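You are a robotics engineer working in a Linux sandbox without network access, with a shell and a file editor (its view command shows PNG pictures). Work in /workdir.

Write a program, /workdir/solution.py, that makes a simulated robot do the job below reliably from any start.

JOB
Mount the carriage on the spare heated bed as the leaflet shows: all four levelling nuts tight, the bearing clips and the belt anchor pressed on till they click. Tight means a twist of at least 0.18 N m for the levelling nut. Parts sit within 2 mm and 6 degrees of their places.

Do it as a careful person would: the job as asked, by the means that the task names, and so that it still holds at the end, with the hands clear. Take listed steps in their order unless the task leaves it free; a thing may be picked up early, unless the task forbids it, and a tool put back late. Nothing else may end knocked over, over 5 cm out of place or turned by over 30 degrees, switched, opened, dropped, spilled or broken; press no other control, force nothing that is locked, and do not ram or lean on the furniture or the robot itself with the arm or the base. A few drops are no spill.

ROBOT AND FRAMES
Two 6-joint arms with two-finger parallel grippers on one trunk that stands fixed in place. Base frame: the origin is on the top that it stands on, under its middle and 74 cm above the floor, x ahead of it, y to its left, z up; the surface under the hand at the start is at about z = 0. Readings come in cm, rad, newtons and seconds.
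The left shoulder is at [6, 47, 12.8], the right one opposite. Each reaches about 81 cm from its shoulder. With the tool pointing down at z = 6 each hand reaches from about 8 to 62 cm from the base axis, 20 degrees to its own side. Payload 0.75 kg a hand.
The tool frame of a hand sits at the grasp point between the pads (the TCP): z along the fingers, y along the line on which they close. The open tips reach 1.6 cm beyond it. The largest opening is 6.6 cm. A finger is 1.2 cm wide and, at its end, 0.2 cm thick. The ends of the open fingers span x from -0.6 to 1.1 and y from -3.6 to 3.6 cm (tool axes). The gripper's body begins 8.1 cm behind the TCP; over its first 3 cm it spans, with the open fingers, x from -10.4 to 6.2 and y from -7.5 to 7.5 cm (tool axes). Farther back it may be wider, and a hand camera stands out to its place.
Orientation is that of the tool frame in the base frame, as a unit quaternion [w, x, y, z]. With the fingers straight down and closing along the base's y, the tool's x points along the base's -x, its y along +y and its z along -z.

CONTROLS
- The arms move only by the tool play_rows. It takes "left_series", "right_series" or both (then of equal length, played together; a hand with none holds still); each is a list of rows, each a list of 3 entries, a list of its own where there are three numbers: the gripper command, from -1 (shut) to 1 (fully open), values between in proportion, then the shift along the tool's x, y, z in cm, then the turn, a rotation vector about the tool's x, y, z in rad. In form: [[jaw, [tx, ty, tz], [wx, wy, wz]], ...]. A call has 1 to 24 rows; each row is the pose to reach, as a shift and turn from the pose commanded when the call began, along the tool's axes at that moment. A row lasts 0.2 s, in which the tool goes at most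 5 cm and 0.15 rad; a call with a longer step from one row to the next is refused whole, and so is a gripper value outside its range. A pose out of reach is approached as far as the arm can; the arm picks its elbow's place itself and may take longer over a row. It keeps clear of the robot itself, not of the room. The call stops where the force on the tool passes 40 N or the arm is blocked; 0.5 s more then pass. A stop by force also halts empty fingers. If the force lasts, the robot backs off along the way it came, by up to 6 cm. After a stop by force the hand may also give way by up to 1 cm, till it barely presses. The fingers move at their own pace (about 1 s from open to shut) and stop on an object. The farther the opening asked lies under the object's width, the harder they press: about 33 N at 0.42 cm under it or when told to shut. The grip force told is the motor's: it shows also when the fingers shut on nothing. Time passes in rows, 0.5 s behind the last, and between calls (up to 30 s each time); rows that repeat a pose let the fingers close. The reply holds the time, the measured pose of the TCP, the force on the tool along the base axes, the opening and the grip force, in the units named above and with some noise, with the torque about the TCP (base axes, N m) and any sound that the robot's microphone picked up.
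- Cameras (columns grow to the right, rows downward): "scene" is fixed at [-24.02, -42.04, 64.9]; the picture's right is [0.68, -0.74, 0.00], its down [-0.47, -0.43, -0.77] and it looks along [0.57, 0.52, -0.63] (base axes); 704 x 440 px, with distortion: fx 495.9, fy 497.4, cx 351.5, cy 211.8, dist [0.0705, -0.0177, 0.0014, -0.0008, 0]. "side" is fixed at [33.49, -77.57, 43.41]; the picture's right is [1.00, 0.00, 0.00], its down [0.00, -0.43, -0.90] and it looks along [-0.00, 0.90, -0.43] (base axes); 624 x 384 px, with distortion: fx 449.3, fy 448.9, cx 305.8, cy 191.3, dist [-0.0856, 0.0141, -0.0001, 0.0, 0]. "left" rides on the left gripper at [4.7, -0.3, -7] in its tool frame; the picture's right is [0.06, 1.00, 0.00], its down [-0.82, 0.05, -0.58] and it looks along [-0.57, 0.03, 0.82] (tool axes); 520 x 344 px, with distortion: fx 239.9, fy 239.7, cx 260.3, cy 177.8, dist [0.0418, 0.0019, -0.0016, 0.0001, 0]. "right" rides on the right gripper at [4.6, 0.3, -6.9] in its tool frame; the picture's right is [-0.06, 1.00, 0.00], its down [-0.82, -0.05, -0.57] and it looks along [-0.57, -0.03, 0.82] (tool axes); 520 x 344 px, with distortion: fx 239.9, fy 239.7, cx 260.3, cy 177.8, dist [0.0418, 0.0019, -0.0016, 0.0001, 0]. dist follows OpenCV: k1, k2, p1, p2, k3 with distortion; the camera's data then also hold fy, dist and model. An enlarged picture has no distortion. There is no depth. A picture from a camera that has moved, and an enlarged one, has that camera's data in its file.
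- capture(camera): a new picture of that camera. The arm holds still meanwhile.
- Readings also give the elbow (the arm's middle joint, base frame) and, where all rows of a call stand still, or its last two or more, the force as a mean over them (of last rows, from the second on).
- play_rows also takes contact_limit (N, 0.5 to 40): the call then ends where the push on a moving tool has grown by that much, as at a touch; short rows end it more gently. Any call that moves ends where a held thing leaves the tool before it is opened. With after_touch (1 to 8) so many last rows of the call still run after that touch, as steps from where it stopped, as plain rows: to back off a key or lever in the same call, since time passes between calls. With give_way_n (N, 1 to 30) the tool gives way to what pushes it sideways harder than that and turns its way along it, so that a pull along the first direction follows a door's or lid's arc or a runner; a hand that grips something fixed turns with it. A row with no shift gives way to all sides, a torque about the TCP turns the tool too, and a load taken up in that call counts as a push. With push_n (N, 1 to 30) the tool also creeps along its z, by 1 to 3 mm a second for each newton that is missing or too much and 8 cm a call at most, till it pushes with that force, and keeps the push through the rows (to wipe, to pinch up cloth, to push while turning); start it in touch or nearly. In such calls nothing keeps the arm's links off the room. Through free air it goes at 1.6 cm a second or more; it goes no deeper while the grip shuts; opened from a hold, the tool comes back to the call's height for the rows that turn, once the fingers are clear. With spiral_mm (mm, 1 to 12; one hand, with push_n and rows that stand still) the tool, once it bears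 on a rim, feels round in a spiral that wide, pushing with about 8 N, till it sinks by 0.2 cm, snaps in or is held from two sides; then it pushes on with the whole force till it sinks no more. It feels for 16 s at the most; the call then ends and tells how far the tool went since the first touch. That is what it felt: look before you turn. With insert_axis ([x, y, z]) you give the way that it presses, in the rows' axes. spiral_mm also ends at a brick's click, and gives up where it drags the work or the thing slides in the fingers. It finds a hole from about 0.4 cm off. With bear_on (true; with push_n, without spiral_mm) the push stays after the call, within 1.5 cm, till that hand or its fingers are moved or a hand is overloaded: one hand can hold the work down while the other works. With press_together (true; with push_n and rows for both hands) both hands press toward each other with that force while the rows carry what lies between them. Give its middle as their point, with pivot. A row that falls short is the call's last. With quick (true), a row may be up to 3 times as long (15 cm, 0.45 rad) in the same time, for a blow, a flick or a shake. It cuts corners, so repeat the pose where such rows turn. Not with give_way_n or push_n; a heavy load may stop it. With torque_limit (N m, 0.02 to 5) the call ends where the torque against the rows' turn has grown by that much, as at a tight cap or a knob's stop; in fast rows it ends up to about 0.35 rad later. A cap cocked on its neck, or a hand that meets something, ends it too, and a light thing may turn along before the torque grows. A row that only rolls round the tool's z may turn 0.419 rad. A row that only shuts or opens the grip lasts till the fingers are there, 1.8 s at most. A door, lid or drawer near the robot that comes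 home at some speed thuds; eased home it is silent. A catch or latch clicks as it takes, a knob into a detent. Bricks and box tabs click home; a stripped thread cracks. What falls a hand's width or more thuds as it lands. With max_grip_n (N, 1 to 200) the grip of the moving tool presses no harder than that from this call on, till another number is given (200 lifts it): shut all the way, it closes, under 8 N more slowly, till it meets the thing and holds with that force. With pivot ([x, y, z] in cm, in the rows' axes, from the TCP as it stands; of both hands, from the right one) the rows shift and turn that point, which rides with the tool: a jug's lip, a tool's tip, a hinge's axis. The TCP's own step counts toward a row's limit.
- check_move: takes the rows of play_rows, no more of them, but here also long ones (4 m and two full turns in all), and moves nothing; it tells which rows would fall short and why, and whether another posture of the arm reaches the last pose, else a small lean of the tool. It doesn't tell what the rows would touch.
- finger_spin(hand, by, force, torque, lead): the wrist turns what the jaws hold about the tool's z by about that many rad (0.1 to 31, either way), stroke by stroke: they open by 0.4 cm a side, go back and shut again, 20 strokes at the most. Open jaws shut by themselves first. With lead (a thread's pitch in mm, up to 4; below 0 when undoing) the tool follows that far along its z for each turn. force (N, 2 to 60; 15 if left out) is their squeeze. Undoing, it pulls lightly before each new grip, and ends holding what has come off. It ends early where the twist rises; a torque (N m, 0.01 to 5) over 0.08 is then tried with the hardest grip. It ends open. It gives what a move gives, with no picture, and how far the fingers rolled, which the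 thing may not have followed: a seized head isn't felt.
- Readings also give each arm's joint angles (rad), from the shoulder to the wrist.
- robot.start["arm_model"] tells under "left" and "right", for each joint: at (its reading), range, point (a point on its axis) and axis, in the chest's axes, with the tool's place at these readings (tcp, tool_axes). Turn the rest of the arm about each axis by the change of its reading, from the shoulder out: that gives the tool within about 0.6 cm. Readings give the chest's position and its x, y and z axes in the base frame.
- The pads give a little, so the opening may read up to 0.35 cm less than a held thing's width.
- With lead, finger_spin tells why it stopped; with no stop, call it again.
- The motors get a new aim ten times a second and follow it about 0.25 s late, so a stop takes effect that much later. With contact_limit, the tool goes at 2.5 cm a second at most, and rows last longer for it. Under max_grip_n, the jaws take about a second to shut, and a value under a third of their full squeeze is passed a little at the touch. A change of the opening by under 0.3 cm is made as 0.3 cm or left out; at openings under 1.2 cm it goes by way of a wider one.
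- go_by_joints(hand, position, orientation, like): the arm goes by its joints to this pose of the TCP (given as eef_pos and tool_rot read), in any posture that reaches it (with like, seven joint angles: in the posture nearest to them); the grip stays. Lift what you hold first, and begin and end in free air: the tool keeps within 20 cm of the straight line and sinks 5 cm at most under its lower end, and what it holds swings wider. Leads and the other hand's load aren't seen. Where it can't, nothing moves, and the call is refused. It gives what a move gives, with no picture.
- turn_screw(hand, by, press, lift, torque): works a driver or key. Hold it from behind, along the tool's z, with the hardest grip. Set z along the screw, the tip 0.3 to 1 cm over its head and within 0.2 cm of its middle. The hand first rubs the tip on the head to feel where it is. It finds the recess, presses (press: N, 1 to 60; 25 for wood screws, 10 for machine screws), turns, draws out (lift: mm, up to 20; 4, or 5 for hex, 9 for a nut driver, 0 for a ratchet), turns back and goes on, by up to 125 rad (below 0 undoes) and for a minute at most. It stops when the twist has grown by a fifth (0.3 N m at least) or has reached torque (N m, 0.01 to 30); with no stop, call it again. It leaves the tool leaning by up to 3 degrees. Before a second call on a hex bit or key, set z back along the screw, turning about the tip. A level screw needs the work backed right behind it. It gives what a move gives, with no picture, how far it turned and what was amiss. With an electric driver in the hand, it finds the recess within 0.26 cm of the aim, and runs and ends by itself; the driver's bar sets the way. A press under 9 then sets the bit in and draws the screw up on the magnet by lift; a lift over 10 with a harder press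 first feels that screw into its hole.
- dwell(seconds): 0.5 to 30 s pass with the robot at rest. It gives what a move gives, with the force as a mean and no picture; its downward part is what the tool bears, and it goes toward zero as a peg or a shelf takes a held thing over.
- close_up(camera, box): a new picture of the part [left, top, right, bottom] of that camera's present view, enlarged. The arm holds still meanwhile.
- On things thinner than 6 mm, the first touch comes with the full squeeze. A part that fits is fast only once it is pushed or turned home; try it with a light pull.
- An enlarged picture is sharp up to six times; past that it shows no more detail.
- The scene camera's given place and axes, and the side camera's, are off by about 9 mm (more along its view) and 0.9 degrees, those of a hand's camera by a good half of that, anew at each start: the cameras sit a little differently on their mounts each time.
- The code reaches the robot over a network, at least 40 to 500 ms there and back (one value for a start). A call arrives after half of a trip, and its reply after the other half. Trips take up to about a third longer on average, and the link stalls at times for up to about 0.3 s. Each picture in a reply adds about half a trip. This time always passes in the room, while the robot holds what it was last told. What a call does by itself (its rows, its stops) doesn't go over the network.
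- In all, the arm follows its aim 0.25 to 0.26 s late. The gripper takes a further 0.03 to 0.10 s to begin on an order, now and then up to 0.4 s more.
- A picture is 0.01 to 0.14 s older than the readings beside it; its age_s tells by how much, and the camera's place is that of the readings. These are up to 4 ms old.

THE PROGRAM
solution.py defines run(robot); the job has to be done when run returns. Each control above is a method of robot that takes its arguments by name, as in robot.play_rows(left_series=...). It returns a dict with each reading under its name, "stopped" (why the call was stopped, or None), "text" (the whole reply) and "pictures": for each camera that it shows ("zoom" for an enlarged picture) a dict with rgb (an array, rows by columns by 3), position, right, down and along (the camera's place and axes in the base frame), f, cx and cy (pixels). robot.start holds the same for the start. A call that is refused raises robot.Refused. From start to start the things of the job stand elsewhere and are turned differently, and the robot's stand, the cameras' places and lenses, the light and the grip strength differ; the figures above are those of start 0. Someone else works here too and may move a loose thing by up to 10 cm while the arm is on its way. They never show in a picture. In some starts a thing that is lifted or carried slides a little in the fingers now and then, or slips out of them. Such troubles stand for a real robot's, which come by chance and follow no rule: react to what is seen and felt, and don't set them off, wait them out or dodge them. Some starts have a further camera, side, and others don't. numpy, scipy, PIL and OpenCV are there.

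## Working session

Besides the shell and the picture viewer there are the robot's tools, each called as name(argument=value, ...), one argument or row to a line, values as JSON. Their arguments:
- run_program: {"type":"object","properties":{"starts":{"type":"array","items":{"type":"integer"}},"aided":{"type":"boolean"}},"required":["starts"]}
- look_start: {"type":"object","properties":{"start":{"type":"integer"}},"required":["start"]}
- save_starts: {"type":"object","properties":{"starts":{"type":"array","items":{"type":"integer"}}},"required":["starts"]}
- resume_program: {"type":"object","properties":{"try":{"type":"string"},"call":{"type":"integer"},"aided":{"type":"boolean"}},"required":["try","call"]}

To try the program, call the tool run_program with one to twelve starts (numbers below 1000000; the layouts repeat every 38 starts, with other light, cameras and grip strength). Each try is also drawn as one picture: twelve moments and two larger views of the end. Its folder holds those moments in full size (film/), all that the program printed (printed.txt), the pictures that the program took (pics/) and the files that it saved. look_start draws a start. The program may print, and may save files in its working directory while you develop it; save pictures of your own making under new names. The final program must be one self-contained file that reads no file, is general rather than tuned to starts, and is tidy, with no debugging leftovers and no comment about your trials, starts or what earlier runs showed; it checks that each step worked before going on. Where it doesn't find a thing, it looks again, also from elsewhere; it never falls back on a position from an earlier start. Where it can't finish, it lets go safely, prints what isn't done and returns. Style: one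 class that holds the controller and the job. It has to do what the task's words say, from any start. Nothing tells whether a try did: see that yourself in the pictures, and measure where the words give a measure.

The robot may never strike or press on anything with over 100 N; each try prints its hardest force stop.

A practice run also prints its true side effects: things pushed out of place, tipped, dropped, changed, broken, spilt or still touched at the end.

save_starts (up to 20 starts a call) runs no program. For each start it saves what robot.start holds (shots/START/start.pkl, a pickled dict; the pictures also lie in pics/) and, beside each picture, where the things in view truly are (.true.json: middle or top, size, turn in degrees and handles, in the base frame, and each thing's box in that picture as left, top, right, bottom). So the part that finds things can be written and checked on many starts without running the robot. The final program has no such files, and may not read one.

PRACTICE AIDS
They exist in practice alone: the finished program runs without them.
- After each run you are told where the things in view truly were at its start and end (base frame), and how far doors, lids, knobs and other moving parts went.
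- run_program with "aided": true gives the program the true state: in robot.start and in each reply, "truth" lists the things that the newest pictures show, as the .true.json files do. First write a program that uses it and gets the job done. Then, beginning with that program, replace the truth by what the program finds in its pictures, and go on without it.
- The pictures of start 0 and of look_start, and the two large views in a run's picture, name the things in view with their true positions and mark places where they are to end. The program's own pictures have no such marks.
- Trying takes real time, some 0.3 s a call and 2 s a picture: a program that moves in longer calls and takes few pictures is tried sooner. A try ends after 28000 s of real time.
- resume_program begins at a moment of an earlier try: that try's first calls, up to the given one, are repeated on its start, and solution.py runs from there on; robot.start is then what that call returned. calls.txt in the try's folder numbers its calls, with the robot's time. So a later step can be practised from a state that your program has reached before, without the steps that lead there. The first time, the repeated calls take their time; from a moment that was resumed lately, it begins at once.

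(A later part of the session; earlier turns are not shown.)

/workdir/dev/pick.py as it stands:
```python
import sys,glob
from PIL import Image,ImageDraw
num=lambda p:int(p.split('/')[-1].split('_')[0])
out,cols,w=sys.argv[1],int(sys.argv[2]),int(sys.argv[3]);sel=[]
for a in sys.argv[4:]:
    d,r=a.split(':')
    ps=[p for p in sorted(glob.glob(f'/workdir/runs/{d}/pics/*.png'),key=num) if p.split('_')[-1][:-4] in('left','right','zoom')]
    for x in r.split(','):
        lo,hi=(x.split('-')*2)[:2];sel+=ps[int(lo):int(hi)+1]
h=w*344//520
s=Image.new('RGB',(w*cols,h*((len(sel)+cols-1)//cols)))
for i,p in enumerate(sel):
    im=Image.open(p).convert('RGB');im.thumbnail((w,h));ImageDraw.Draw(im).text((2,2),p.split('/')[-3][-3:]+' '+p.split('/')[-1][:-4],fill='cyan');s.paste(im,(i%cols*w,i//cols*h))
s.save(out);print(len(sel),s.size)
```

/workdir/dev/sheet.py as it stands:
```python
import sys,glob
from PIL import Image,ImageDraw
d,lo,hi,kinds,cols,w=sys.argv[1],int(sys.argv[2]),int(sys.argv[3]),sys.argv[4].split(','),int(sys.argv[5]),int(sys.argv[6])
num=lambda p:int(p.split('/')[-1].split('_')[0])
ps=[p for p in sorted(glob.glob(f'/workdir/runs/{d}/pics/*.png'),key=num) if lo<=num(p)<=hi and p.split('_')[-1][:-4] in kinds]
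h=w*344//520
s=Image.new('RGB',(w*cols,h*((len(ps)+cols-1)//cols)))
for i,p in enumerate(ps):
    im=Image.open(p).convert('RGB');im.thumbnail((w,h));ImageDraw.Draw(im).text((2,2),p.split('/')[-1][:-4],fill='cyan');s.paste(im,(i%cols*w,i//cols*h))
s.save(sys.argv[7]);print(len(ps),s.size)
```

View /workdir/v/a.png

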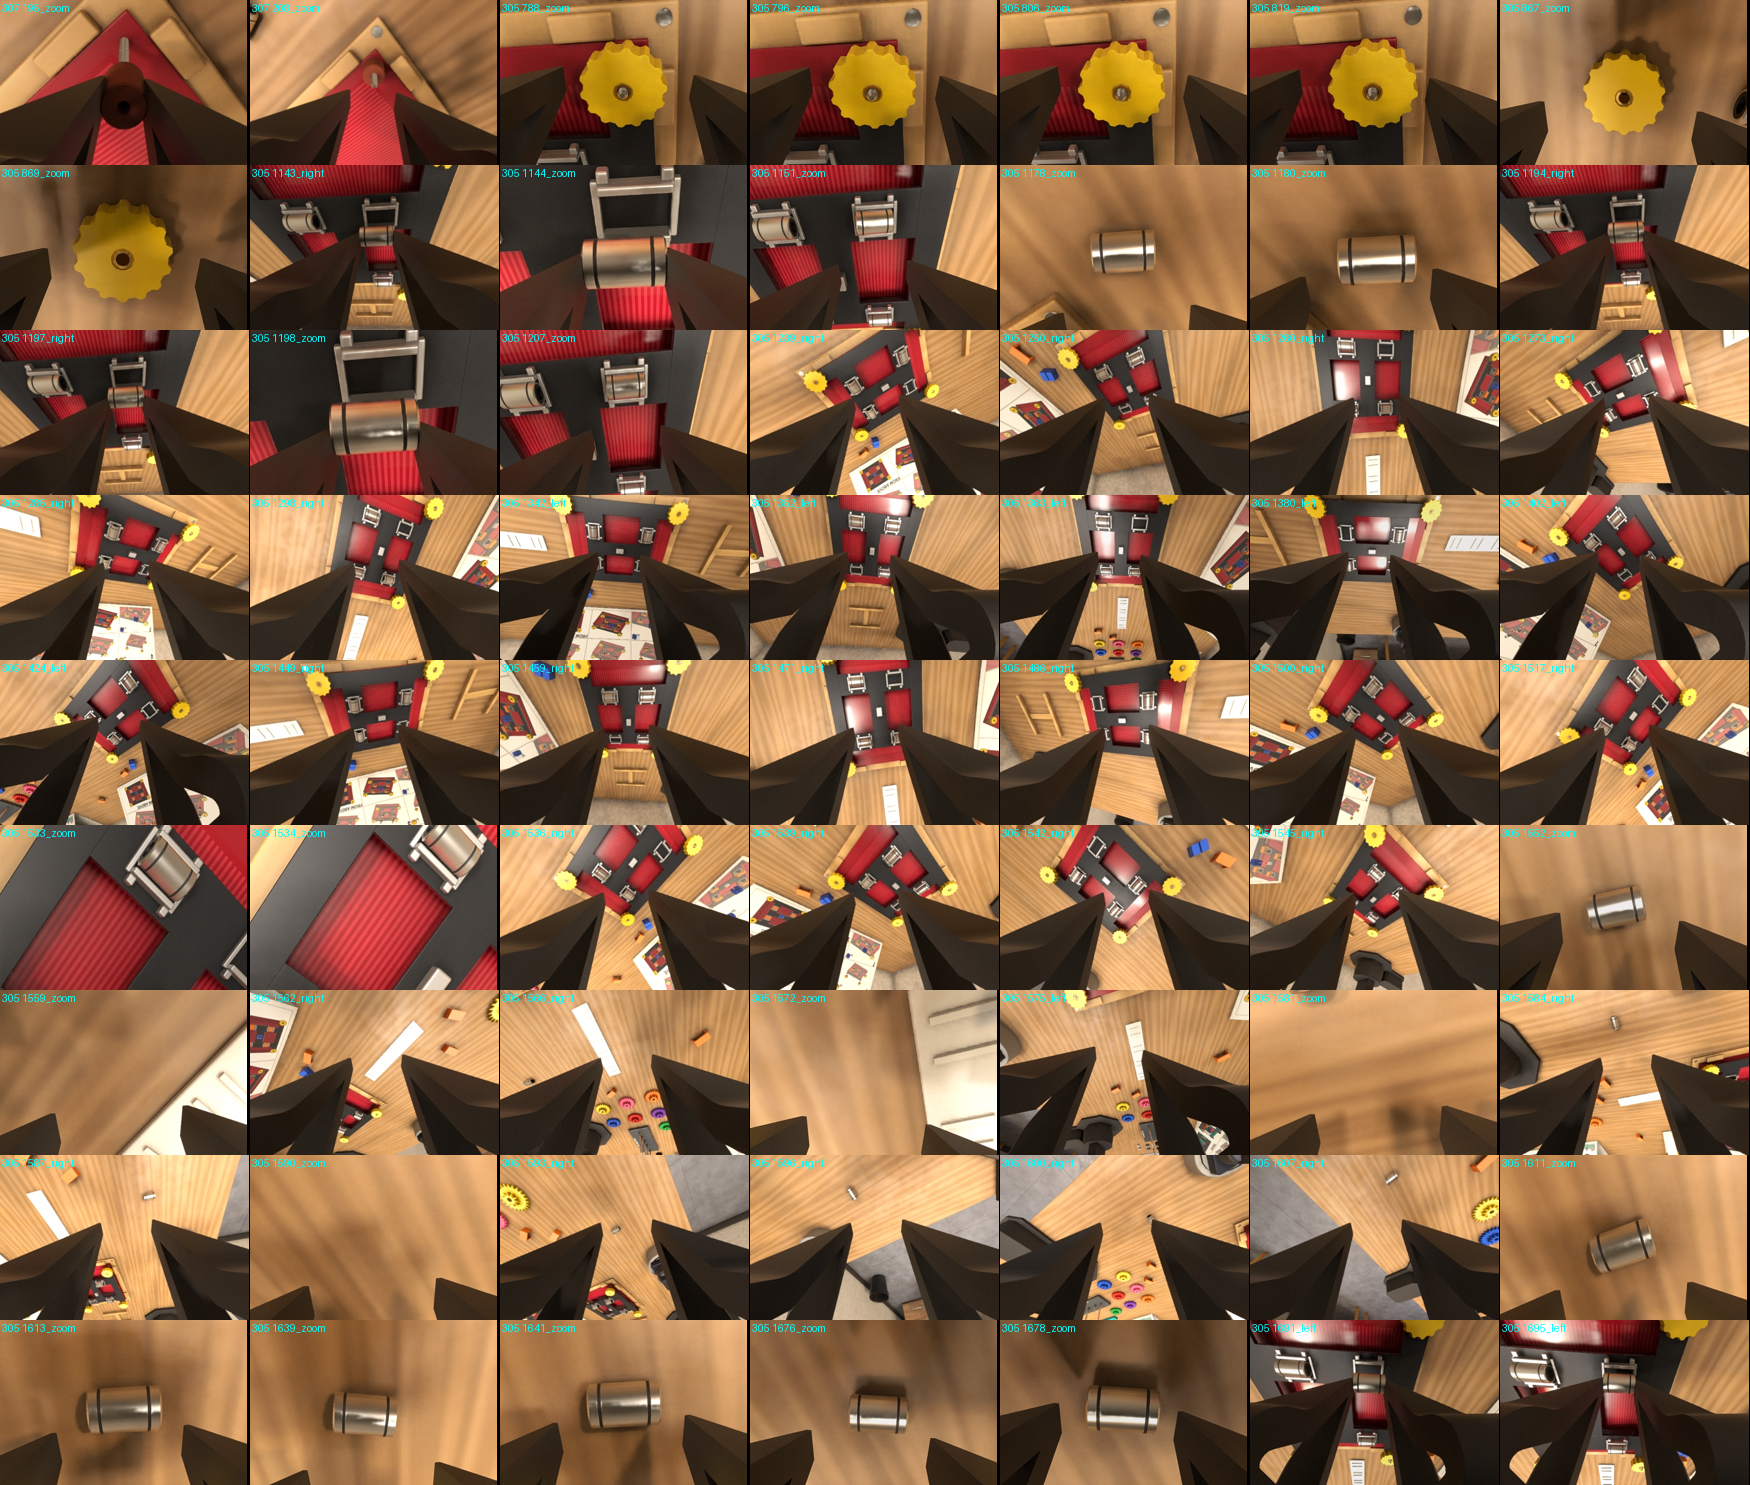

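View /workdir/v/b.png

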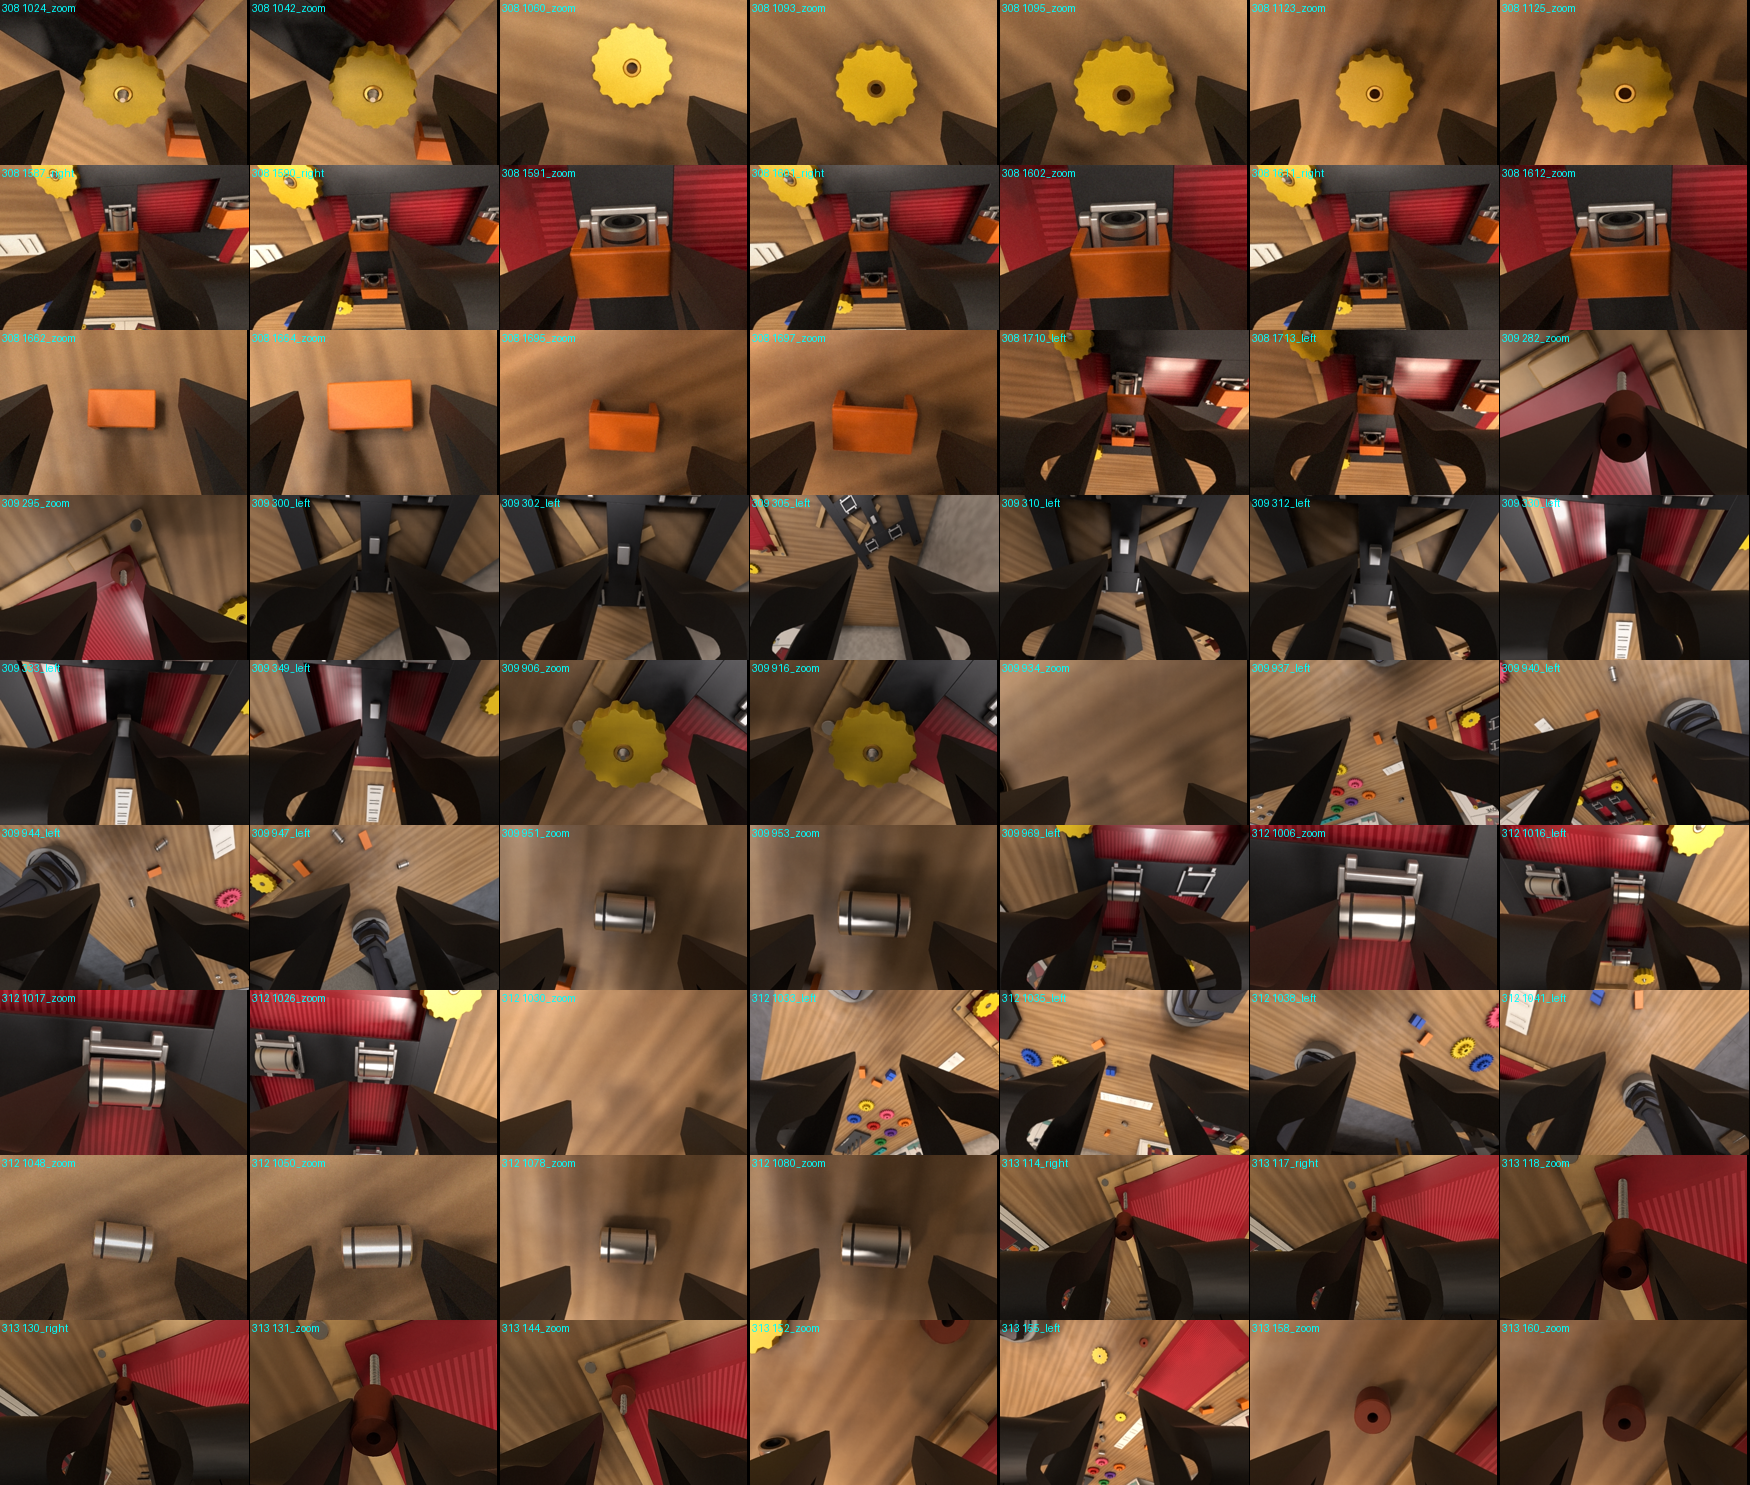

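```bash
cd /workdir; grep -n "def survey" solution.py; sed -n '/def survey/,/def look_for/p' solution.py; sed -n '/    def fetch/,/    def [a-z_]*(self.*):$/p' solution.py | head -5; grep -n "    def " solution.py | sed -n 30,140p
```

```text
1293:    def survey(self, hand):
    def survey(self, hand):
        """Looks over a hand's half of the table, each time from other places."""
        if hand == "right":
            y = self.bed[1, 3] - 27
            stops = [(x, y, 0) for x in (4, 15, 26, 37, 48)]
        else:
            y = self.bed[1, 3] + 12
            stops = [(x, y, 0) for x in (50, 39, 28)] + [(25, y, 2.4), (14, y - 8, 2.4)]
        ahead, aside, turned = [(0, 0, 0), (5, 8, 0.4), (8, -8, -0.4), (-3, 0, 1.6)][self.surveys % 4]
        views = [self.look_at(hand, (x + ahead, y + aside), 23, spin + turned) for x, y, spin in stops]
        return [view for view in views if view]

    def take_stock(self, views):
        """Maps the table and lists the loose parts anew."""
        self.parts = self.loose("carriage")
        for view in views:
            view.unknown = view.free & ~self.known_work(view)
        if not self.surveys:
            self.far_edge, self.bare = far_edge(views, self.bed[0, 3] + 13), bare_table(views)
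        self.surveys += 1
        for view in views:
            self.notice(view)

    def find_carriage(self, *near):
        """Looks near some places, then over the left of the table and the bed, until the carriage is seen."""
        self.parts = [part for part in self.parts if part.kind != "carriage"]
        places = [*near, (27, 42), (20, 44), (36, 42), (26, 32), (40, 30), (48, 44), self.bed[:2, 3]]
        for spin, place in product((0, 1.2), places):
            view = self.look_at("left", place, 26, spin)
            for height in (1.6, 3.8, 0.5) if view else ():
                part = Record(kind="carriage", rest=CARRIAGE, pose=rough_carriage(view, height))
                if self.refit(view, part):
                    self.parts.append(part)
                    return
        raise RuntimeError("the carriage was not found")

    def search(self, kind, thorough):
        """Looks for a kind of part all over the table and, if need be, on the work and among the poorer matches."""
        if kind == "carriage":
            self.find_carriage()
            return
        views = [view for hand in SIDE for view in self.survey(hand)]
        self.take_stock(views)
        if (thorough or not self.loose(kind)) and not self.find_fallen("right" if self.surveys % 2 else "left", kind):
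            for view in views:
                self.notice(view, [kind], 0.33)

    def look_for(self, hand, part):
    def fetch(self, kind, seat):
        """Gets a part into a hand that can bring it to a seat, by way of the table if need be. Gives that hand."""
        def direct(hand, rest):
            return self.grips(kind, rest, True) if rest.righted else fitting[hand]

1052:    def feel_down(self, hand, offset, height, step=0.25):
1054:        def above():
1066:    def press(self, hand, force):
1075:    def clearance(self, tool, opening, blocks=()):
1090:    def travel(self, hand, target):
1108:    def raised(self, hand, tool, height):
1117:    def park(self, hand):
1122:    def look(self, hand, at=None, zoom=1):
1139:    def viewpoint(self, hand, point, distance, spin=0.0, lean=0.0, way=0.0):
1149:    def look_at(self, hand, place, distance, spin=0.0, short=0):
1159:    def see_fingers(self, hand):
1171:    def whitening(information, floor, noise=0):
1176:    def see_bed(self, hand):
1178:        def apart(joints):
1191:    def adjust(self):
1193:        def unpack(scaled):
1197:        def misses(scaled):
1216:    def find_bed(self):
1235:    def calibrate(self, hand):
1257:    def known_work(self, view, kinds=KINDS):
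1264:    def notice(self, view, kinds=RESTS, share=0.5):
1280:    def loose(self, kind):
1283:    def forget(self, part):
1286:    def off_nest(self, place):
1289:    def on_table(self, place):
1293:    def survey(self, hand):
1305:    def take_stock(self, views):
1316:    def find_carriage(self, *near):
1329:    def search(self, kind, thorough):
1340:    def look_for(self, hand, part):
1356:    def strays(self, view, kind):
1370:    def find_fallen(self, hand, kind, drags=3):
1375:        def look(place, zoom):
1396:    def drag(self, middle):
1398:        def cost(hand, tool):
1419:    def blocks(self, besides=None):
1426:    def grips(name, rest, direct):
1451:    def seat_grips(self, hand, kind, seat):
1462:    def reaches(self, hand, tool, opening, blocks=()):
1468:    def effort(self, hand, tool):
1475:    def failures_at(self, part):
1478:    def best_grip(self, hand, part, grips, blocks=None):
1492:    def best_turn(self, hand, kind, offset, place):
1494:        def cost(way):
1505:    def set_jaws(self, hand, opening):
1510:    def refit(self, view, part):
1538:    def pick(self, hand, part, grips):
1540:        def find_again():
1561:    def grasp(self, hand, part, grip, blocks=()):
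1589:    def lift(self, hand, height, blocks=()):
1596:    def let_go(self, hand, blocks=()):
1601:    def free_spots(self):
1609:    def best_spot(self, hand, offset, takers):
1622:    def carry_level(self, hand, start, goal):
1638:    def put_down(self, hand, takers):
1658:    def fetch(self, kind, seat):
1660:        def direct(hand, rest):
1663:        def moving(_, rest):
1666:        def easiest(parts):
1706:    def see_held(self, hand, view):
1708:        def merit(fit):
1721:    def work_shape(self, kind):
1732:    def gauge(self, hand, work, zooms=(1, 2.5)):
1747:    def engage(self, hand, seat):
1784:    def snap_on(self, hand):
1794:    def level_tips(self, hand, low, high):
1806:    def grip_nut(self, hand, nut, place):
1808:        def astride(nut_pose):
1836:    def tighten(self, hand, place):
1851:    def screw_down(self, nut):
1867:    def wind(self, hand, nut, place):
1892:    def reseat_bed(self, hand, place, home):
1901:    def sight(self, view, part, place):
1912:    def misfit(self, hand, part):
1931:    def make_fast(self, hand, part):
1944:    def take_back(self, hand, part, grip):
1955:    def fit_part(self, hand, seat):
1980:    def mount_part(self, kind, seat):
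1992:    def prepare(self):
2007:    def clear_hands(self):
2021:    def work(self):
```

```bash
cd /workdir; python dev/pick.py v/a.png 5 350 061_start305:18-31,119-123,170-174,238-242
```

```text
29 (1750, 1386)
```

View /workdir/v/a.png

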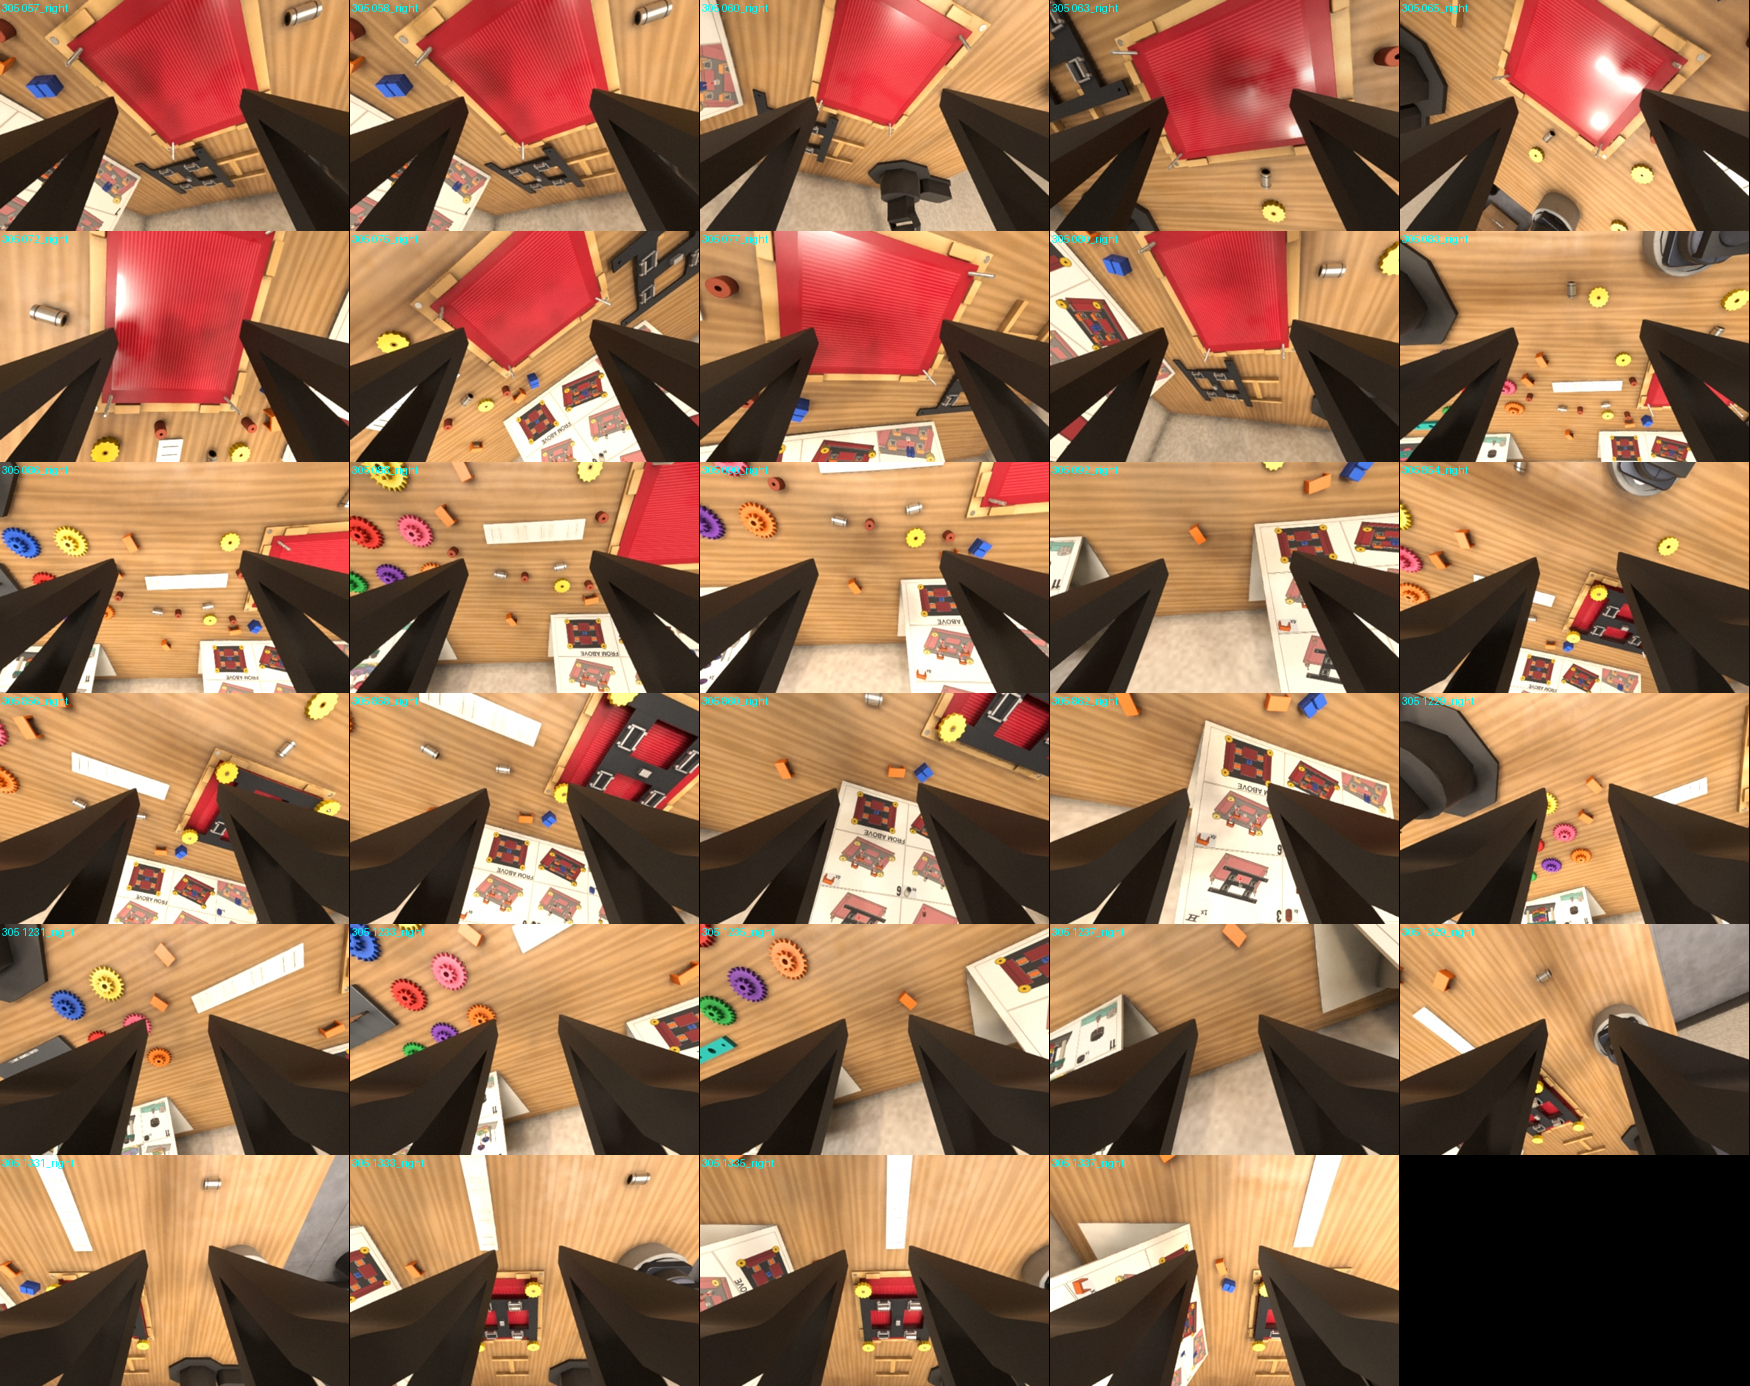

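```bash
cd /workdir; sed -n 1122,1158p solution.py; sed -n 1257,1292p solution.py; sed -n 1505,1588p solution.py; sed -n 1658,1705p solution.py; cat dev/off.py | head -60; sed -n 1500,1575p runs/061_start305/calls.txt | tr '\n' ';'
```

```text
    def look(self, hand, at=None, zoom=1):
        """A picture from a hand, with the camera's calibrated pose; enlarged round a point if one is given."""
        camera = self.tool(hand) @ self.mount(hand)
        if zoom == 1:
            picture = self.call("capture", camera=hand)["pictures"][hand]
        else:
            whole = make_view(self.pictures[hand])
            whole.pose, size = camera, np.array(whole.free.shape[::-1])
            corner = np.clip(project(whole, np.eye(4), at) - size / zoom / 2, 0, size - size / zoom)
            area = np.r_[corner, corner + size / zoom].astype(int).tolist()
            picture = self.call("close_up", camera=hand, box=area)["pictures"]["zoom"]
        view = make_view(picture, self.arms[hand].wood)
        view.pose, view.tool, view.joints = camera, self.tool(hand), self.joints(hand)
        hulls = [(hull + (0, self.width(hand) / 2, 0)) * (1, side, 1) for hull in FINGER_HULLS for side in (-1, 1)]
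        view.free = 1 - silhouette(view, view.tool, hulls, 3)
        return view

    def viewpoint(self, hand, point, distance, spin=0.0, lean=0.0, way=0.0):
        """A clear tool pose that points at a place from a distance, leaning as little as it must, or None."""
        swing = np.arctan2(*(point - shoulder(hand))[1::-1])
        for out, extra in product(sorted(np.arange(-25, 56, 5) * DEG, key=abs), (0, 0.5, -0.5, 1.2, -1.2)):
            tool = (shift(*point) @ turn(Z, swing) @ turn(Y, -out) @ turn(Z, way) @ turn(Y, -lean)
                    @ turn(Z, spin - swing + extra - way) @ DOWN @ shift(z=-distance))
            if self.solve(hand, tool) is not None and self.clearance(tool, FULL_OPENING) > 1:
                return tool
        return None

    def look_at(self, hand, place, distance, spin=0.0, short=0):
        """Goes and takes a picture of a place, pointing so far short of it. Gives None if the hand can't get there."""
        tool = self.viewpoint(hand, apply(shift(*place[:2]) @ turn(Z, spin), (-short, 0, 0)), distance, spin)
        if tool is None:
            return None
        self.travel(hand, tool)
        return self.look(hand)

    # ---- calibration

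    def known_work(self, view, kinds=KINDS):
        """The pixels in which a picture shows the carriage or what is mounted, as far as it is of some kinds."""
        placed = [(self.bed @ part.pose, part) for part in self.mounted]
        placed += [(part.pose, part) for part in self.parts if part.rest is CARRIAGE]
        hulls = [apply(frame, hull) for frame, part in placed if part.kind in kinds for hull in part.rest.hulls]
        return silhouette(view, np.eye(4), [hull for hull in hulls if apply(inv(view.pose), hull)[:, 2].min() > 1], 3)

    def notice(self, view, kinds=RESTS, share=0.5):
        """Brings the list of loose parts up to date with the patches in a picture that match a part by some share."""
        work = self.known_work(view)
        for kind in kinds:
            for border in patches(view, kind):
                loose = work[border[:, 1], border[:, 0]].mean() < 0.5 and stands_alone(view, border)
                found = guesses(view, border, kind, 0) if loose else []
                if found and found[0].share > share and self.on_table(found[0].pose[:3, 3]):
                    part = next(guess for guess in found if guess.rest is RESTS[kind][0])
                    part.range = length(part.pose[:3, 3] - view.pose[:3, 3])
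                    same = [old for old in self.loose(kind) if length(old.pose[:2, 3] - part.pose[:2, 3]) < 1.5]
                    if not same and part.range < 48:
                        self.parts.append(part)
                    elif same and part.range < same[0].range:
                        vars(same[0]).update(vars(part))

    def loose(self, kind):
        return [part for part in self.parts if part.kind == kind]

    def forget(self, part):
        self.parts = [other for other in self.parts if other is not part]

    def off_nest(self, place):
        return beside(apply(inv(self.bed), place), (12.5, 10))

    def on_table(self, place):
        return (self.off_nest(place) > 0 and length(place[:2] - self.bed[:2, 3]) < 58
                and place[0] < np.interp(place[1], GRID, self.far_edge) + 1)

    def set_jaws(self, hand, opening):
        arm = self.arms[hand]
        arm.opening = opening
        self.send(hand, [arm.command] * 2)

    def refit(self, view, part):
        """Fits a loose part closely in a picture. Tells whether it is there."""
        if part.kind == "carriage":
            fit = track_shape(view, part.rest.body, part.pose, (1, 1, 0.4, 0.08, 0.08, 0.1), (14, 10, 6, 4, 3, 2))
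            found = fit.score > KINDS[part.kind].score and fit.count > 70
            part.pose = fit.pose if found else part.pose
            return found
        if part.kind == "bearing":
            starts = [find_bearing(view, part.pose, rest) for rest in RESTS["bearing"]]
            starts = [start for start in starts if start.share > 0.15]
        else:
            starts = [guess for border in patches(view, part.kind)
                      for guess in guesses(view, border, part.kind, part.pose[2, 3])
                      if length(guess.pose[:2, 3] - part.pose[:2, 3]) < 2] + [Record(rest=part.rest, pose=part.pose)]
        spread = (0.5, 0.5, 0.07, 0.004, 0.004, 0.3)
        fits = [(track_part(view, start.rest, start.rest.body, start.pose, spread, (10, 6, 3, 2)), start.rest)
                for start in starts]
        fit, rest = max(fits, key=lambda found: found[0].count * found[0].score, default=(None, None))
        if fit is None or fit.count < 20:
            return False
        if fit.score < KINDS[part.kind].score + (0.05 if rest.righted and not rest.lopsided else 0):
            return False
        rest, angle = (part.rest if part.rest.round else rest, 0) if rest.round else (rest, heading(fit.pose))
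        if rest is part.rest and not (rest.round or rest.lopsided) and np.cos(angle - heading(part.pose)) < 0:
            angle += np.pi
        part.rest, part.pose = rest, shift(*fit.pose[:3, 3]) @ turn(Z, angle)
        return True

    def pick(self, hand, part, grips):
        """Takes a loose part with one of some grips, looking at it twice on the way. Tells whether it is held."""
        def find_again():
            if self.refit(self.look(hand, part.pose[:3, 3], 1 if rest is CARRIAGE else 2.5), part):
                return part.rest is rest
            self.look_for(hand, part)
            return False

        arm, rest, grip = self.arms[hand], part.rest, self.best_grip(hand, part, grips)
        arm.opening = min(FULL_OPENING, grip.width + JAW_GAP)
        self.travel(hand, shift(z=4) @ part.pose @ grip.tool)
        grip = find_again() and self.best_grip(hand, part, grips)
        if not grip:
            return False
        tool = part.pose @ grip.tool
        arm.opening = min(FULL_OPENING, grip.width + JAW_GAP)
        if length(untwist(inv(self.tool(hand)) @ tool)[3:]) > 0.5:
            self.travel(hand, shift(z=4) @ tool)
        self.line(hand, shift(z=rest.size[2] - grip.height + 0.7) @ tool)
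        return (find_again() and length(untwist(inv(tool) @ part.pose @ grip.tool)[3:]) < 1.7
                and self.reaches(hand, part.pose @ grip.tool, arm.opening)
                and self.grasp(hand, part, grip, self.blocks(part)))

    def grasp(self, hand, part, grip, blocks=()):
        """Comes down on a part among some blocks, shuts the jaws and lifts. Tells whether the hand holds it."""
        arm, tips = self.arms[hand], part.pose @ grip.tool @ shift(*TIP)
        if not self.hover(hand, part.pose @ grip.tool, 0.8):
            return False
        self.trim(hand, shift(*TIP), tips, 0.12, 0.03)
        self.level_tips(hand, tips[2, 3] - grip.deeper, tips[2, 3] + 0.22)
        astray = apply(self.tool(hand), TIP) - tips[:3, 3]
        cramped = part.pose[2, 3] > 0.6 and self.clearance(self.tool(hand), arm.opening, blocks) < 0
        if cramped or length(astray[:2]) > 0.55 or not -grip.deeper - 0.15 < astray[2] < 0.37:
            self.lift(hand, 4, blocks)
            return False
        offset = inv(self.tool(hand)) @ part.pose @ grip.skew
        if part.kind != "spacer":
            # A hard part is touched lightly first, so that it doesn't jump.
            self.set_jaws(hand, grip.width - 0.15)
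        self.set_jaws(hand, 0)
        if not -0.45 < self.width(hand) - grip.width < 0.04 + min(length(untwist(grip.skew)[3:]), 0.35):
            self.let_go(hand, blocks)
            return False
        self.forget(part)
        offset = shift(y=-offset[1, 3]) @ offset
        squash = inv(offset) @ np.diag([1, SPACER_SQUASH if part.kind == "spacer" else 1, 1, 1]) @ offset
        arm.held = Record(kind=part.kind, rest=part.rest, body=shape(moved(squash, part.rest.solids)), offset=offset,
                          width=self.width(hand), grip=grip, origin=part.pose)
        self.lift(hand, 3, blocks)
        return True

    def fetch(self, kind, seat):
        """Gets a part into a hand that can bring it to a seat, by way of the table if need be. Gives that hand."""
        def direct(hand, rest):
            return self.grips(kind, rest, True) if rest.righted else fitting[hand]

        def moving(_, rest):
            return [] if rest is CARRIAGE else self.grips(kind, rest, False)

        def easiest(parts):
            for grips_of, failures in ((direct, 0), (moving, 2), (direct, 3)):
                options = [(self.best_grip(hand, part, grips_of(hand, part.rest)), hand, part, grips_of)
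                           for hand, part in product(SIDE, parts) if len(self.failures_at(part)) <= failures]
                options = [option for option in options if option[0]]
                if options:
                    return min(options, key=lambda option: option[0].cost + (option[1] == "left"))
            return None

        fitting, drags, surveys = {hand: self.seat_grips(hand, kind, seat) for hand in SIDE}, 4, self.surveys
        for _ in range(25):
            # A part that lies on the work is in the way, so it is taken first.
            fallen = [part for part in self.loose(kind) if part.pose[2, 3] > 0.6 and part.rest is not CARRIAGE]
            option = easiest(fallen)
            if fallen and drags and option is None:
                self.failures, drags = [], drags - 1
                self.forget(fallen[0])
                self.drag(fallen[0].pose[:3, 3] + (0, 0, fallen[0].rest.size[2] / 2))
                self.look_for("right" if drags % 2 else "left", fallen[0])
                continue
            option = option or easiest(self.loose(kind))
            if option is None:
                self.failures = []
                self.search(kind, self.surveys > surveys)
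                continue
            grip, hand, part, grips_of = option
            attempt = Record(place=part.pose[:2, 3], hand=hand, style=grip.style)
            if not self.pick(hand, part, grips_of(hand, part.rest)):
                self.failures.append(attempt)
                continue
            self.failures, held = [], self.arms[hand].held
            if grips_of is direct:
                if not held.rest.righted:
                    return hand
                held.offset, held.rest = held.offset @ held.rest.frame @ inv(held.rest.righted.frame), held.rest.righted
            self.put_down(hand, {taker: direct(taker, held.rest) for taker in SIDE})
        raise RuntimeError(f"no {kind} could be picked up")

    # ---- guiding a part home

import sys,os,glob,pickle,json; os.chdir('/workdir'); sys.path.insert(0,'/workdir/dev')
from job import *
from sheet import sheet
np.set_printoptions(precision=2,suppress=True,linewidth=200)
def rundir(n,s=None): return glob.glob('/workdir/runs/%03d_start%s*'%(n,'' if s is None else s))[0] if s is None else '/workdir/runs/%03d_start%d'%(n,s)
def loadlog(n,s=None):
    d=rundir(n,s);L=pickle.load(open(d+'/log.pkl','rb'));F=sorted([f for f in glob.glob(d+'/pics/*.png') if not os.path.basename(f).startswith('000')],key=lambda f:int(os.path.basename(f).split('_')[0]))
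    E=[e for e in L if e.get('r',{}).get('pictures')]
    for e,f in zip(E[::-1],F[::-1]): e['file']=f
    return L
def picture(d,e):
    (c,p),=e['r']['pictures'].items();p=dict(p);p['rgb']=cv2.imread(e['file'])[...,::-1];return p
def views(n,s=None,only=None):
    d=rundir(n,s);L=loadlog(n,s);out=[]
    for a,b in zip(L,L[1:]):
        if b.get('tag')=='look' and (only is None or b['n'] in only):
            v=make_view(picture(d,a),b['wood']);v.pose,v.tool,v.joints,v.n,v.hand,v.bed,v.width=b['pose'],b['tool'],b['joints'],b['n'],b['hand'],b['bed'],b['width']
            hulls=[(hull+(0,b['width']/2,0))*(1,side,1) for hull in FINGER_HULLS for side in(-1,1)]
            v.free=1-silhouette(v,v.tool,hulls,3);out.append(v)
    return out
def show(v,k=1,mask=True):
    im=cv2.resize(v.image[...,::-1],None,fx=k,fy=k,interpolation=cv2.INTER_CUBIC).clip(0,255);im=(255*(im/255.)**.8).astype(np.uint8)
    if mask: cv2.drawContours(im,cv2.findContours(cv2.resize(v.free,None,fx=k,fy=k,interpolation=0),1,1)[0],-1,(255,255,0),1)
    return im
def dots(im,v,fit,k):
    if fit.count:
        r=edge_errors(v,fit.pose,fit.edges)
        for p,e in zip(project(v,fit.pose,fit.edges.points),r): cv2.circle(im,tuple(np.round(((p+.5)*k-.5)*16).astype(int)),16,(0,255,0) if abs(e)<max(1,v.focal[0]/500) else (255,0,255),-1,cv2.LINE_AA,4)
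def hueim(v):
    hue_mask(v,'wood');c=np.array([(90,130,170),(120,0,255),(0,0,130),(0,255,255),(0,130,255),(255,0,0),(230,230,230),(0,0,0)],np.uint8)
    return c[v.hues]*v.free[...,None]
def truth(s):
    d={}
    for c in('scene','side','left','right'):
        for t in json.load(open(f'/workdir/shots/{s%38}/pics/000_{c}.true.json'))['things']: d[t['name'],tuple(t['centre'])]=t
    return list(d.values())
def fitsheet(n,s,calls,cols=2,k=1.5,out='/workdir/v/a.png',draw=True):
    L=loadlog(n,s);ims=[]
    for v in views(n,s,calls):
        im=show(v,k,False)
        for e in L:
            if draw and e.get('tag')=='fit' and e['view']==v.n: dots(im,v,Record(**e),k)
        cv2.putText(im,'%d '%v.n+' '.join('%.2f/%d'%(e['score'],e['count']) for e in L if e.get('tag')=='fit' and e['view']==v.n)[:70],(5,20),0,.6,(255,255,255),2)
        ims.append(im)
    sheet(ims,out,cols)
def wire(im,v,frame,solids,k,col=(0,255,0)):
    for base,way,m in solids:
        for ring in (base,base+way):
            P=np.concatenate([np.linspace(a,b,6) for a,b in zip(ring,np.roll(ring,-1,0))])
            cv2.polylines(im,[np.round(((project(v,frame,P)+.5)*k-.5)*16).astype(np.int32)],True,col,1,cv2.LINE_AA,4)
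def mock(bed,V=None):
    j=Assembler.__new__(Assembler);j.say=print;j.bed=bed;j.parts=[];j.mounted=[];j.failures=[];j.surveys=0;j.far_edge=np.full(len(GRID),bed[0,3]+18)
    j.arms={h:Record(errors=np.zeros(len(ARM_SPREAD)),command=None,opening=6.6,held=None,fingers=None,sightings=[]) for h in SIDE}
    if V: j.take_stock(V)
    return j
1500 2501.5 s play_rows;1501 2501.7 s close_up;1502 2503.2 s play_rows;1503 2505.3 s play_rows;1504 2505.4 s capture;1505 2510.0 s play_rows;1506 2513.1 s play_rows;1507 2516.5 s play_rows;1508 2520.0 s play_rows;1509 2521.4 s play_rows;1510 2521.6 s close_up;1511 2523.2 s play_rows;1512 2525.2 s play_rows;1513 2525.4 s capture;1514 2528.7 s play_rows;1515 2531.5 s play_rows;1516 2531.7 s capture;1517 2535.6 s play_rows;1518 2537.0 s play_rows;1519 2537.1 s close_up;1520 2538.7 s play_rows;1521 2540.8 s play_rows;1522 2540.9 s capture;1523 2544.5 s play_rows;1524 2547.5 s play_rows;1525 2547.6 s capture;1526 2551.6 s play_rows;1527 2555.2 s play_rows;1528 2558.8 s play_rows;1529 2558.9 s capture;1530 2561.1 s play_rows;1531 2565.8 s play_rows;1532 2570.4 s play_rows;1533 2575.1 s play_rows;1534 2576.9 s play_rows;1535 2577.0 s capture;1536 2582.4 s play_rows;1537 2586.6 s play_rows;1538 2588.1 s play_rows;1539 2588.2 s close_up;1540 2590.2 s play_rows;1541 2590.3 s close_up;1542 2592.0 s play_rows;1543 2593.2 s play_rows;1544 2594.7 s play_rows;1545 2595.7 s play_rows;1546 2596.8 s play_rows;1547 2598.0 s play_rows;1548 2599.4 s play_rows;1549 2600.5 s play_rows;1550 2601.7 s play_rows;1551 2603.2 s play_rows;1552 2604.2 s play_rows;1553 2605.5 s play_rows;1554 2606.9 s play_rows;1555 2608.0 s play_rows;1556 2609.2 s play_rows;1557 2610.7 s play_rows;1558 2611.7 s play_rows;1559 2613.0 s play_rows;1560 2614.5 s play_rows;1561 2615.5 s play_rows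;1562 2616.8 s play_rows;1563 2618.6 s play_rows;1564 2620.8 s play_rows;1565 2622.6 s play_rows;1566 2624.1 s play_rows;1567 2624.2 s close_up;1568 2626.5 s play_rows;1569 2626.6 s close_up;1570 2628.2 s play_rows;1571 2629.5 s play_rows;1572 2630.9 s play_rows;1573 2632.3 s play_rows;1574 2633.8 s play_rows;1575 2634.8 s play_rows;
```

```bash
cd /workdir; sed -n '/^def find_bearing/,/^def fit_bed/p' solution.py | head -150; grep -n "^def " solution.py; cat runs/061_start305/pics/1552_zoom.json
```

```text
def find_bearing(view, frame, rest):
    """Searches round a pose for the two dark rings of a lying bearing, or for the dark end of a standing one.

    Gives a guess at the pose in which they show best, with how much darker than their neighbourhood they are.
    """
    pixel = length(frame[:3, 3] - view.pose[:3, 3]) / view.focal[0]
    grey = np.log(cv2.GaussianBlur(view.image.mean(2), (0, 0), 0.035 / pixel) + 10)
    steps, top = np.arange(-1.2, 1.2, 0.06), np.array([0, 0, 2.4 if rest.round else 1.3])
    offsets = np.array(list(product(steps, steps, [0])))
    middles = project(view, frame, offsets + top) - project(view, frame, top)
    best = Record(kind="bearing", rest=rest, pose=frame, share=0)
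    for angle in [0] if rest.round else np.arange(-90, 90, 5) * DEG:
        if rest.round:
            lines = [top + radius * turn(Z, np.arange(12) * 30 * DEG)[:, :3, 0] for radius in (0.5, 0.69, 0.69)]
        else:
            eye = apply(inv(frame @ turn(Z, angle)), view.pose[:3, 3])
            arc = np.arctan2(eye[0], eye[2] - 0.75) + np.linspace(-1, 1, 6)
            lines = [[(0.75 * np.sin(a), y + aside, 0.75 + 0.75 * np.cos(a)) for a in arc for y in (-RING, RING)]
                     for aside in (0, -0.15, 0.15)]
        lines = project(view, frame @ turn(Z, angle), lines)
        dark, left, right = (sample(grey, middles[:, None] + line) for line in lines)
        darker = np.clip(np.minimum(left, right) - dark, -0.1, 0.7).reshape(len(offsets), -1, 2).mean(1).min(1)
        if darker.max() > best.share:
            best.pose, best.share = frame @ shift(*offsets[darker.argmax()]) @ turn(Z, angle), darker.max()
    return best


def finger_marks(opening, eye):
    """The outline of the dark fingertips, as the hand's camera sees it."""
    points, along, away = [], [], []
    for side, (first, last, count, out) in product((-1, 1), ((0, 1, 14, 1), (2, 3, 6, -1), (4, 3, 14, -1))):
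        start, end = (FINGER_EDGE[[first, last]] + (0, opening / 2, 0)) * (1, side, 1)
        points += list(np.linspace(start, end, count + 2)[1:-1])
        along += [unit(end - start)] * count
        away += [(max(out, 0), side * out, max(out, 0))] * count
    points, along = np.array(points), np.array(along)
    out = unit(np.cross(along, points - eye))
    black = np.full(len(points), MATERIALS.index("black"))
    return Record(points=points, along=along, out=out * np.sign((out * away).sum(1))[:, None], inner=black,
                  outer=0 * black, contrast=np.tile(-unit(np.array([1, 0.6, 0.4])), (len(points), 1)))


def bed_rim(view):
    """Pixels on the border of the biggest red patch, save where the picture or a finger cuts it off."""
    mask = cv2.morphologyEx(hue_mask(view, "bed"), cv2.MORPH_OPEN, np.ones((3, 3)))
    count, labels, stats, _ = cv2.connectedComponentsWithStats(mask)
    if count < 2 or stats[1:, cv2.CC_STAT_AREA].max() < 500:
        return None
    patch = (labels == 1 + stats[1:, cv2.CC_STAT_AREA].argmax()).astype(np.uint8)
    cv2.fillConvexPoly(patch, cv2.convexHull(cv2.findNonZero(patch)), 1)
    rim = cv2.findContours(patch, cv2.RETR_EXTERNAL, cv2.CHAIN_APPROX_NONE)[0][0][::2, 0]
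    true = cv2.erode(view.free, np.ones((9, 9)), borderValue=0) & cv2.dilate(mask, np.ones((5, 5)))
    rim = rim[true[rim[:, 1], rim[:, 0]] > 0]
    return rim if len(rim) > 40 else None


def red_places(view):
    """The two poses that the bed may have if it is the biggest red patch of a picture; none without such a patch."""
    rim = bed_rim(view)
    if rim is None:
        return []
    middle, _, angle = cv2.minAreaRect(to_level(view, rim, BED_HEIGHT)[:, :2].astype(np.float32))
    return [shift(*middle, BED_HEIGHT) @ turn(Z, (angle + more) * DEG) for more in (0, 90)]


def fit_bed(view, guess):
23:def pose(rotation=np.eye(3), place=(0, 0, 0)):
29:def shift(x=0, y=0, z=0):
33:def turn(axis, angle):
43:def twist(vector):
48:def untwist(frame):
52:def inv(frame):
56:def apply(frame, points):
60:def length(vectors):
64:def unit(vectors):
68:def beside(points, half):
74:def heading(frame):
78:def tilt(frame):
83:def jacobian(function, at, step=1e-5):
104:def shoulder(hand):
108:def link_frames(hand, joints):
117:def forward(hand, joints):
121:def inverse(hand, tool):
136:def arm_is_clear(hand, joints):
143:def joint_torques(hand, joints, loads):
153:def joint_slack(hand, joints, payload):
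162:def hand_points(opening):
192:def box(xs, ys, zs, material):
199:def cylinder(x, y, radius, zs, material, sides=24):
206:def moved(frame, solids):
210:def nest_solids():
220:def carriage_solids():
235:def bearing_solids():
264:def shape(solids, backdrop=()):
287:def cast(body, eye, points):
305:def subset(record, chosen):
309:def corners_of(solids):
313:def block(solids, rounded=False):
320:def toothed_nut():
326:def resting(kind, rotation, righted=None):
346:def rests(kind):
374:def level_grid(axis):
379:def make_view(picture, wood=WOOD):
390:def project(view, frame, points):
401:def to_level(view, pixels, height):
409:def shows(view, pixels):
417:def sample(image, pixels):
422:def silhouette(view, frame, hulls, margin=0):
430:def log_chroma(colours):
435:def table_chroma(view, bed):
443:def hue_distances(view, colours):
458:def hue_mask(view, name):
466:def paper_mask(view):
475:def outline(view, frame, body, spacing=5):
502:def find_edges(view, frame, marks, reach):
537:def edge_errors(view, frame, edges):
541:def track(view, marks_from, prior, spread, reaches=(6, 3, 2), start=None):
562:def track_shape(view, body, prior, spread, reaches=(6, 3, 2), start=None):
566:def track_part(view, rest, body, prior, spread, reaches):
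581:def find_bearing(view, frame, rest):
608:def finger_marks(opening, eye):
623:def bed_rim(view):
637:def red_places(view):
646:def fit_bed(view, guess):
670:def patches(view, kind):
682:def overlap(view, border, rest, frame):
704:def guesses(view, border, kind, floor):
722:def coloured_spots(views, kind):
738:def stands_alone(view, border):
745:def far_edge(views, nearest):
760:def rough_carriage(view, height):
779:def bare_table(views):
2034:def run(robot):
{"position": [6.22, -18.02, 13.62], "right": [-0.9741, 0.2239, -0.0307], "down": [0.1852, 0.8687, 0.4595], "along": [0.1295, 0.4419, -0.8877], "f": 604.5, "cx": 280.4, "cy": 334.0, "age_s": 0.087}
```

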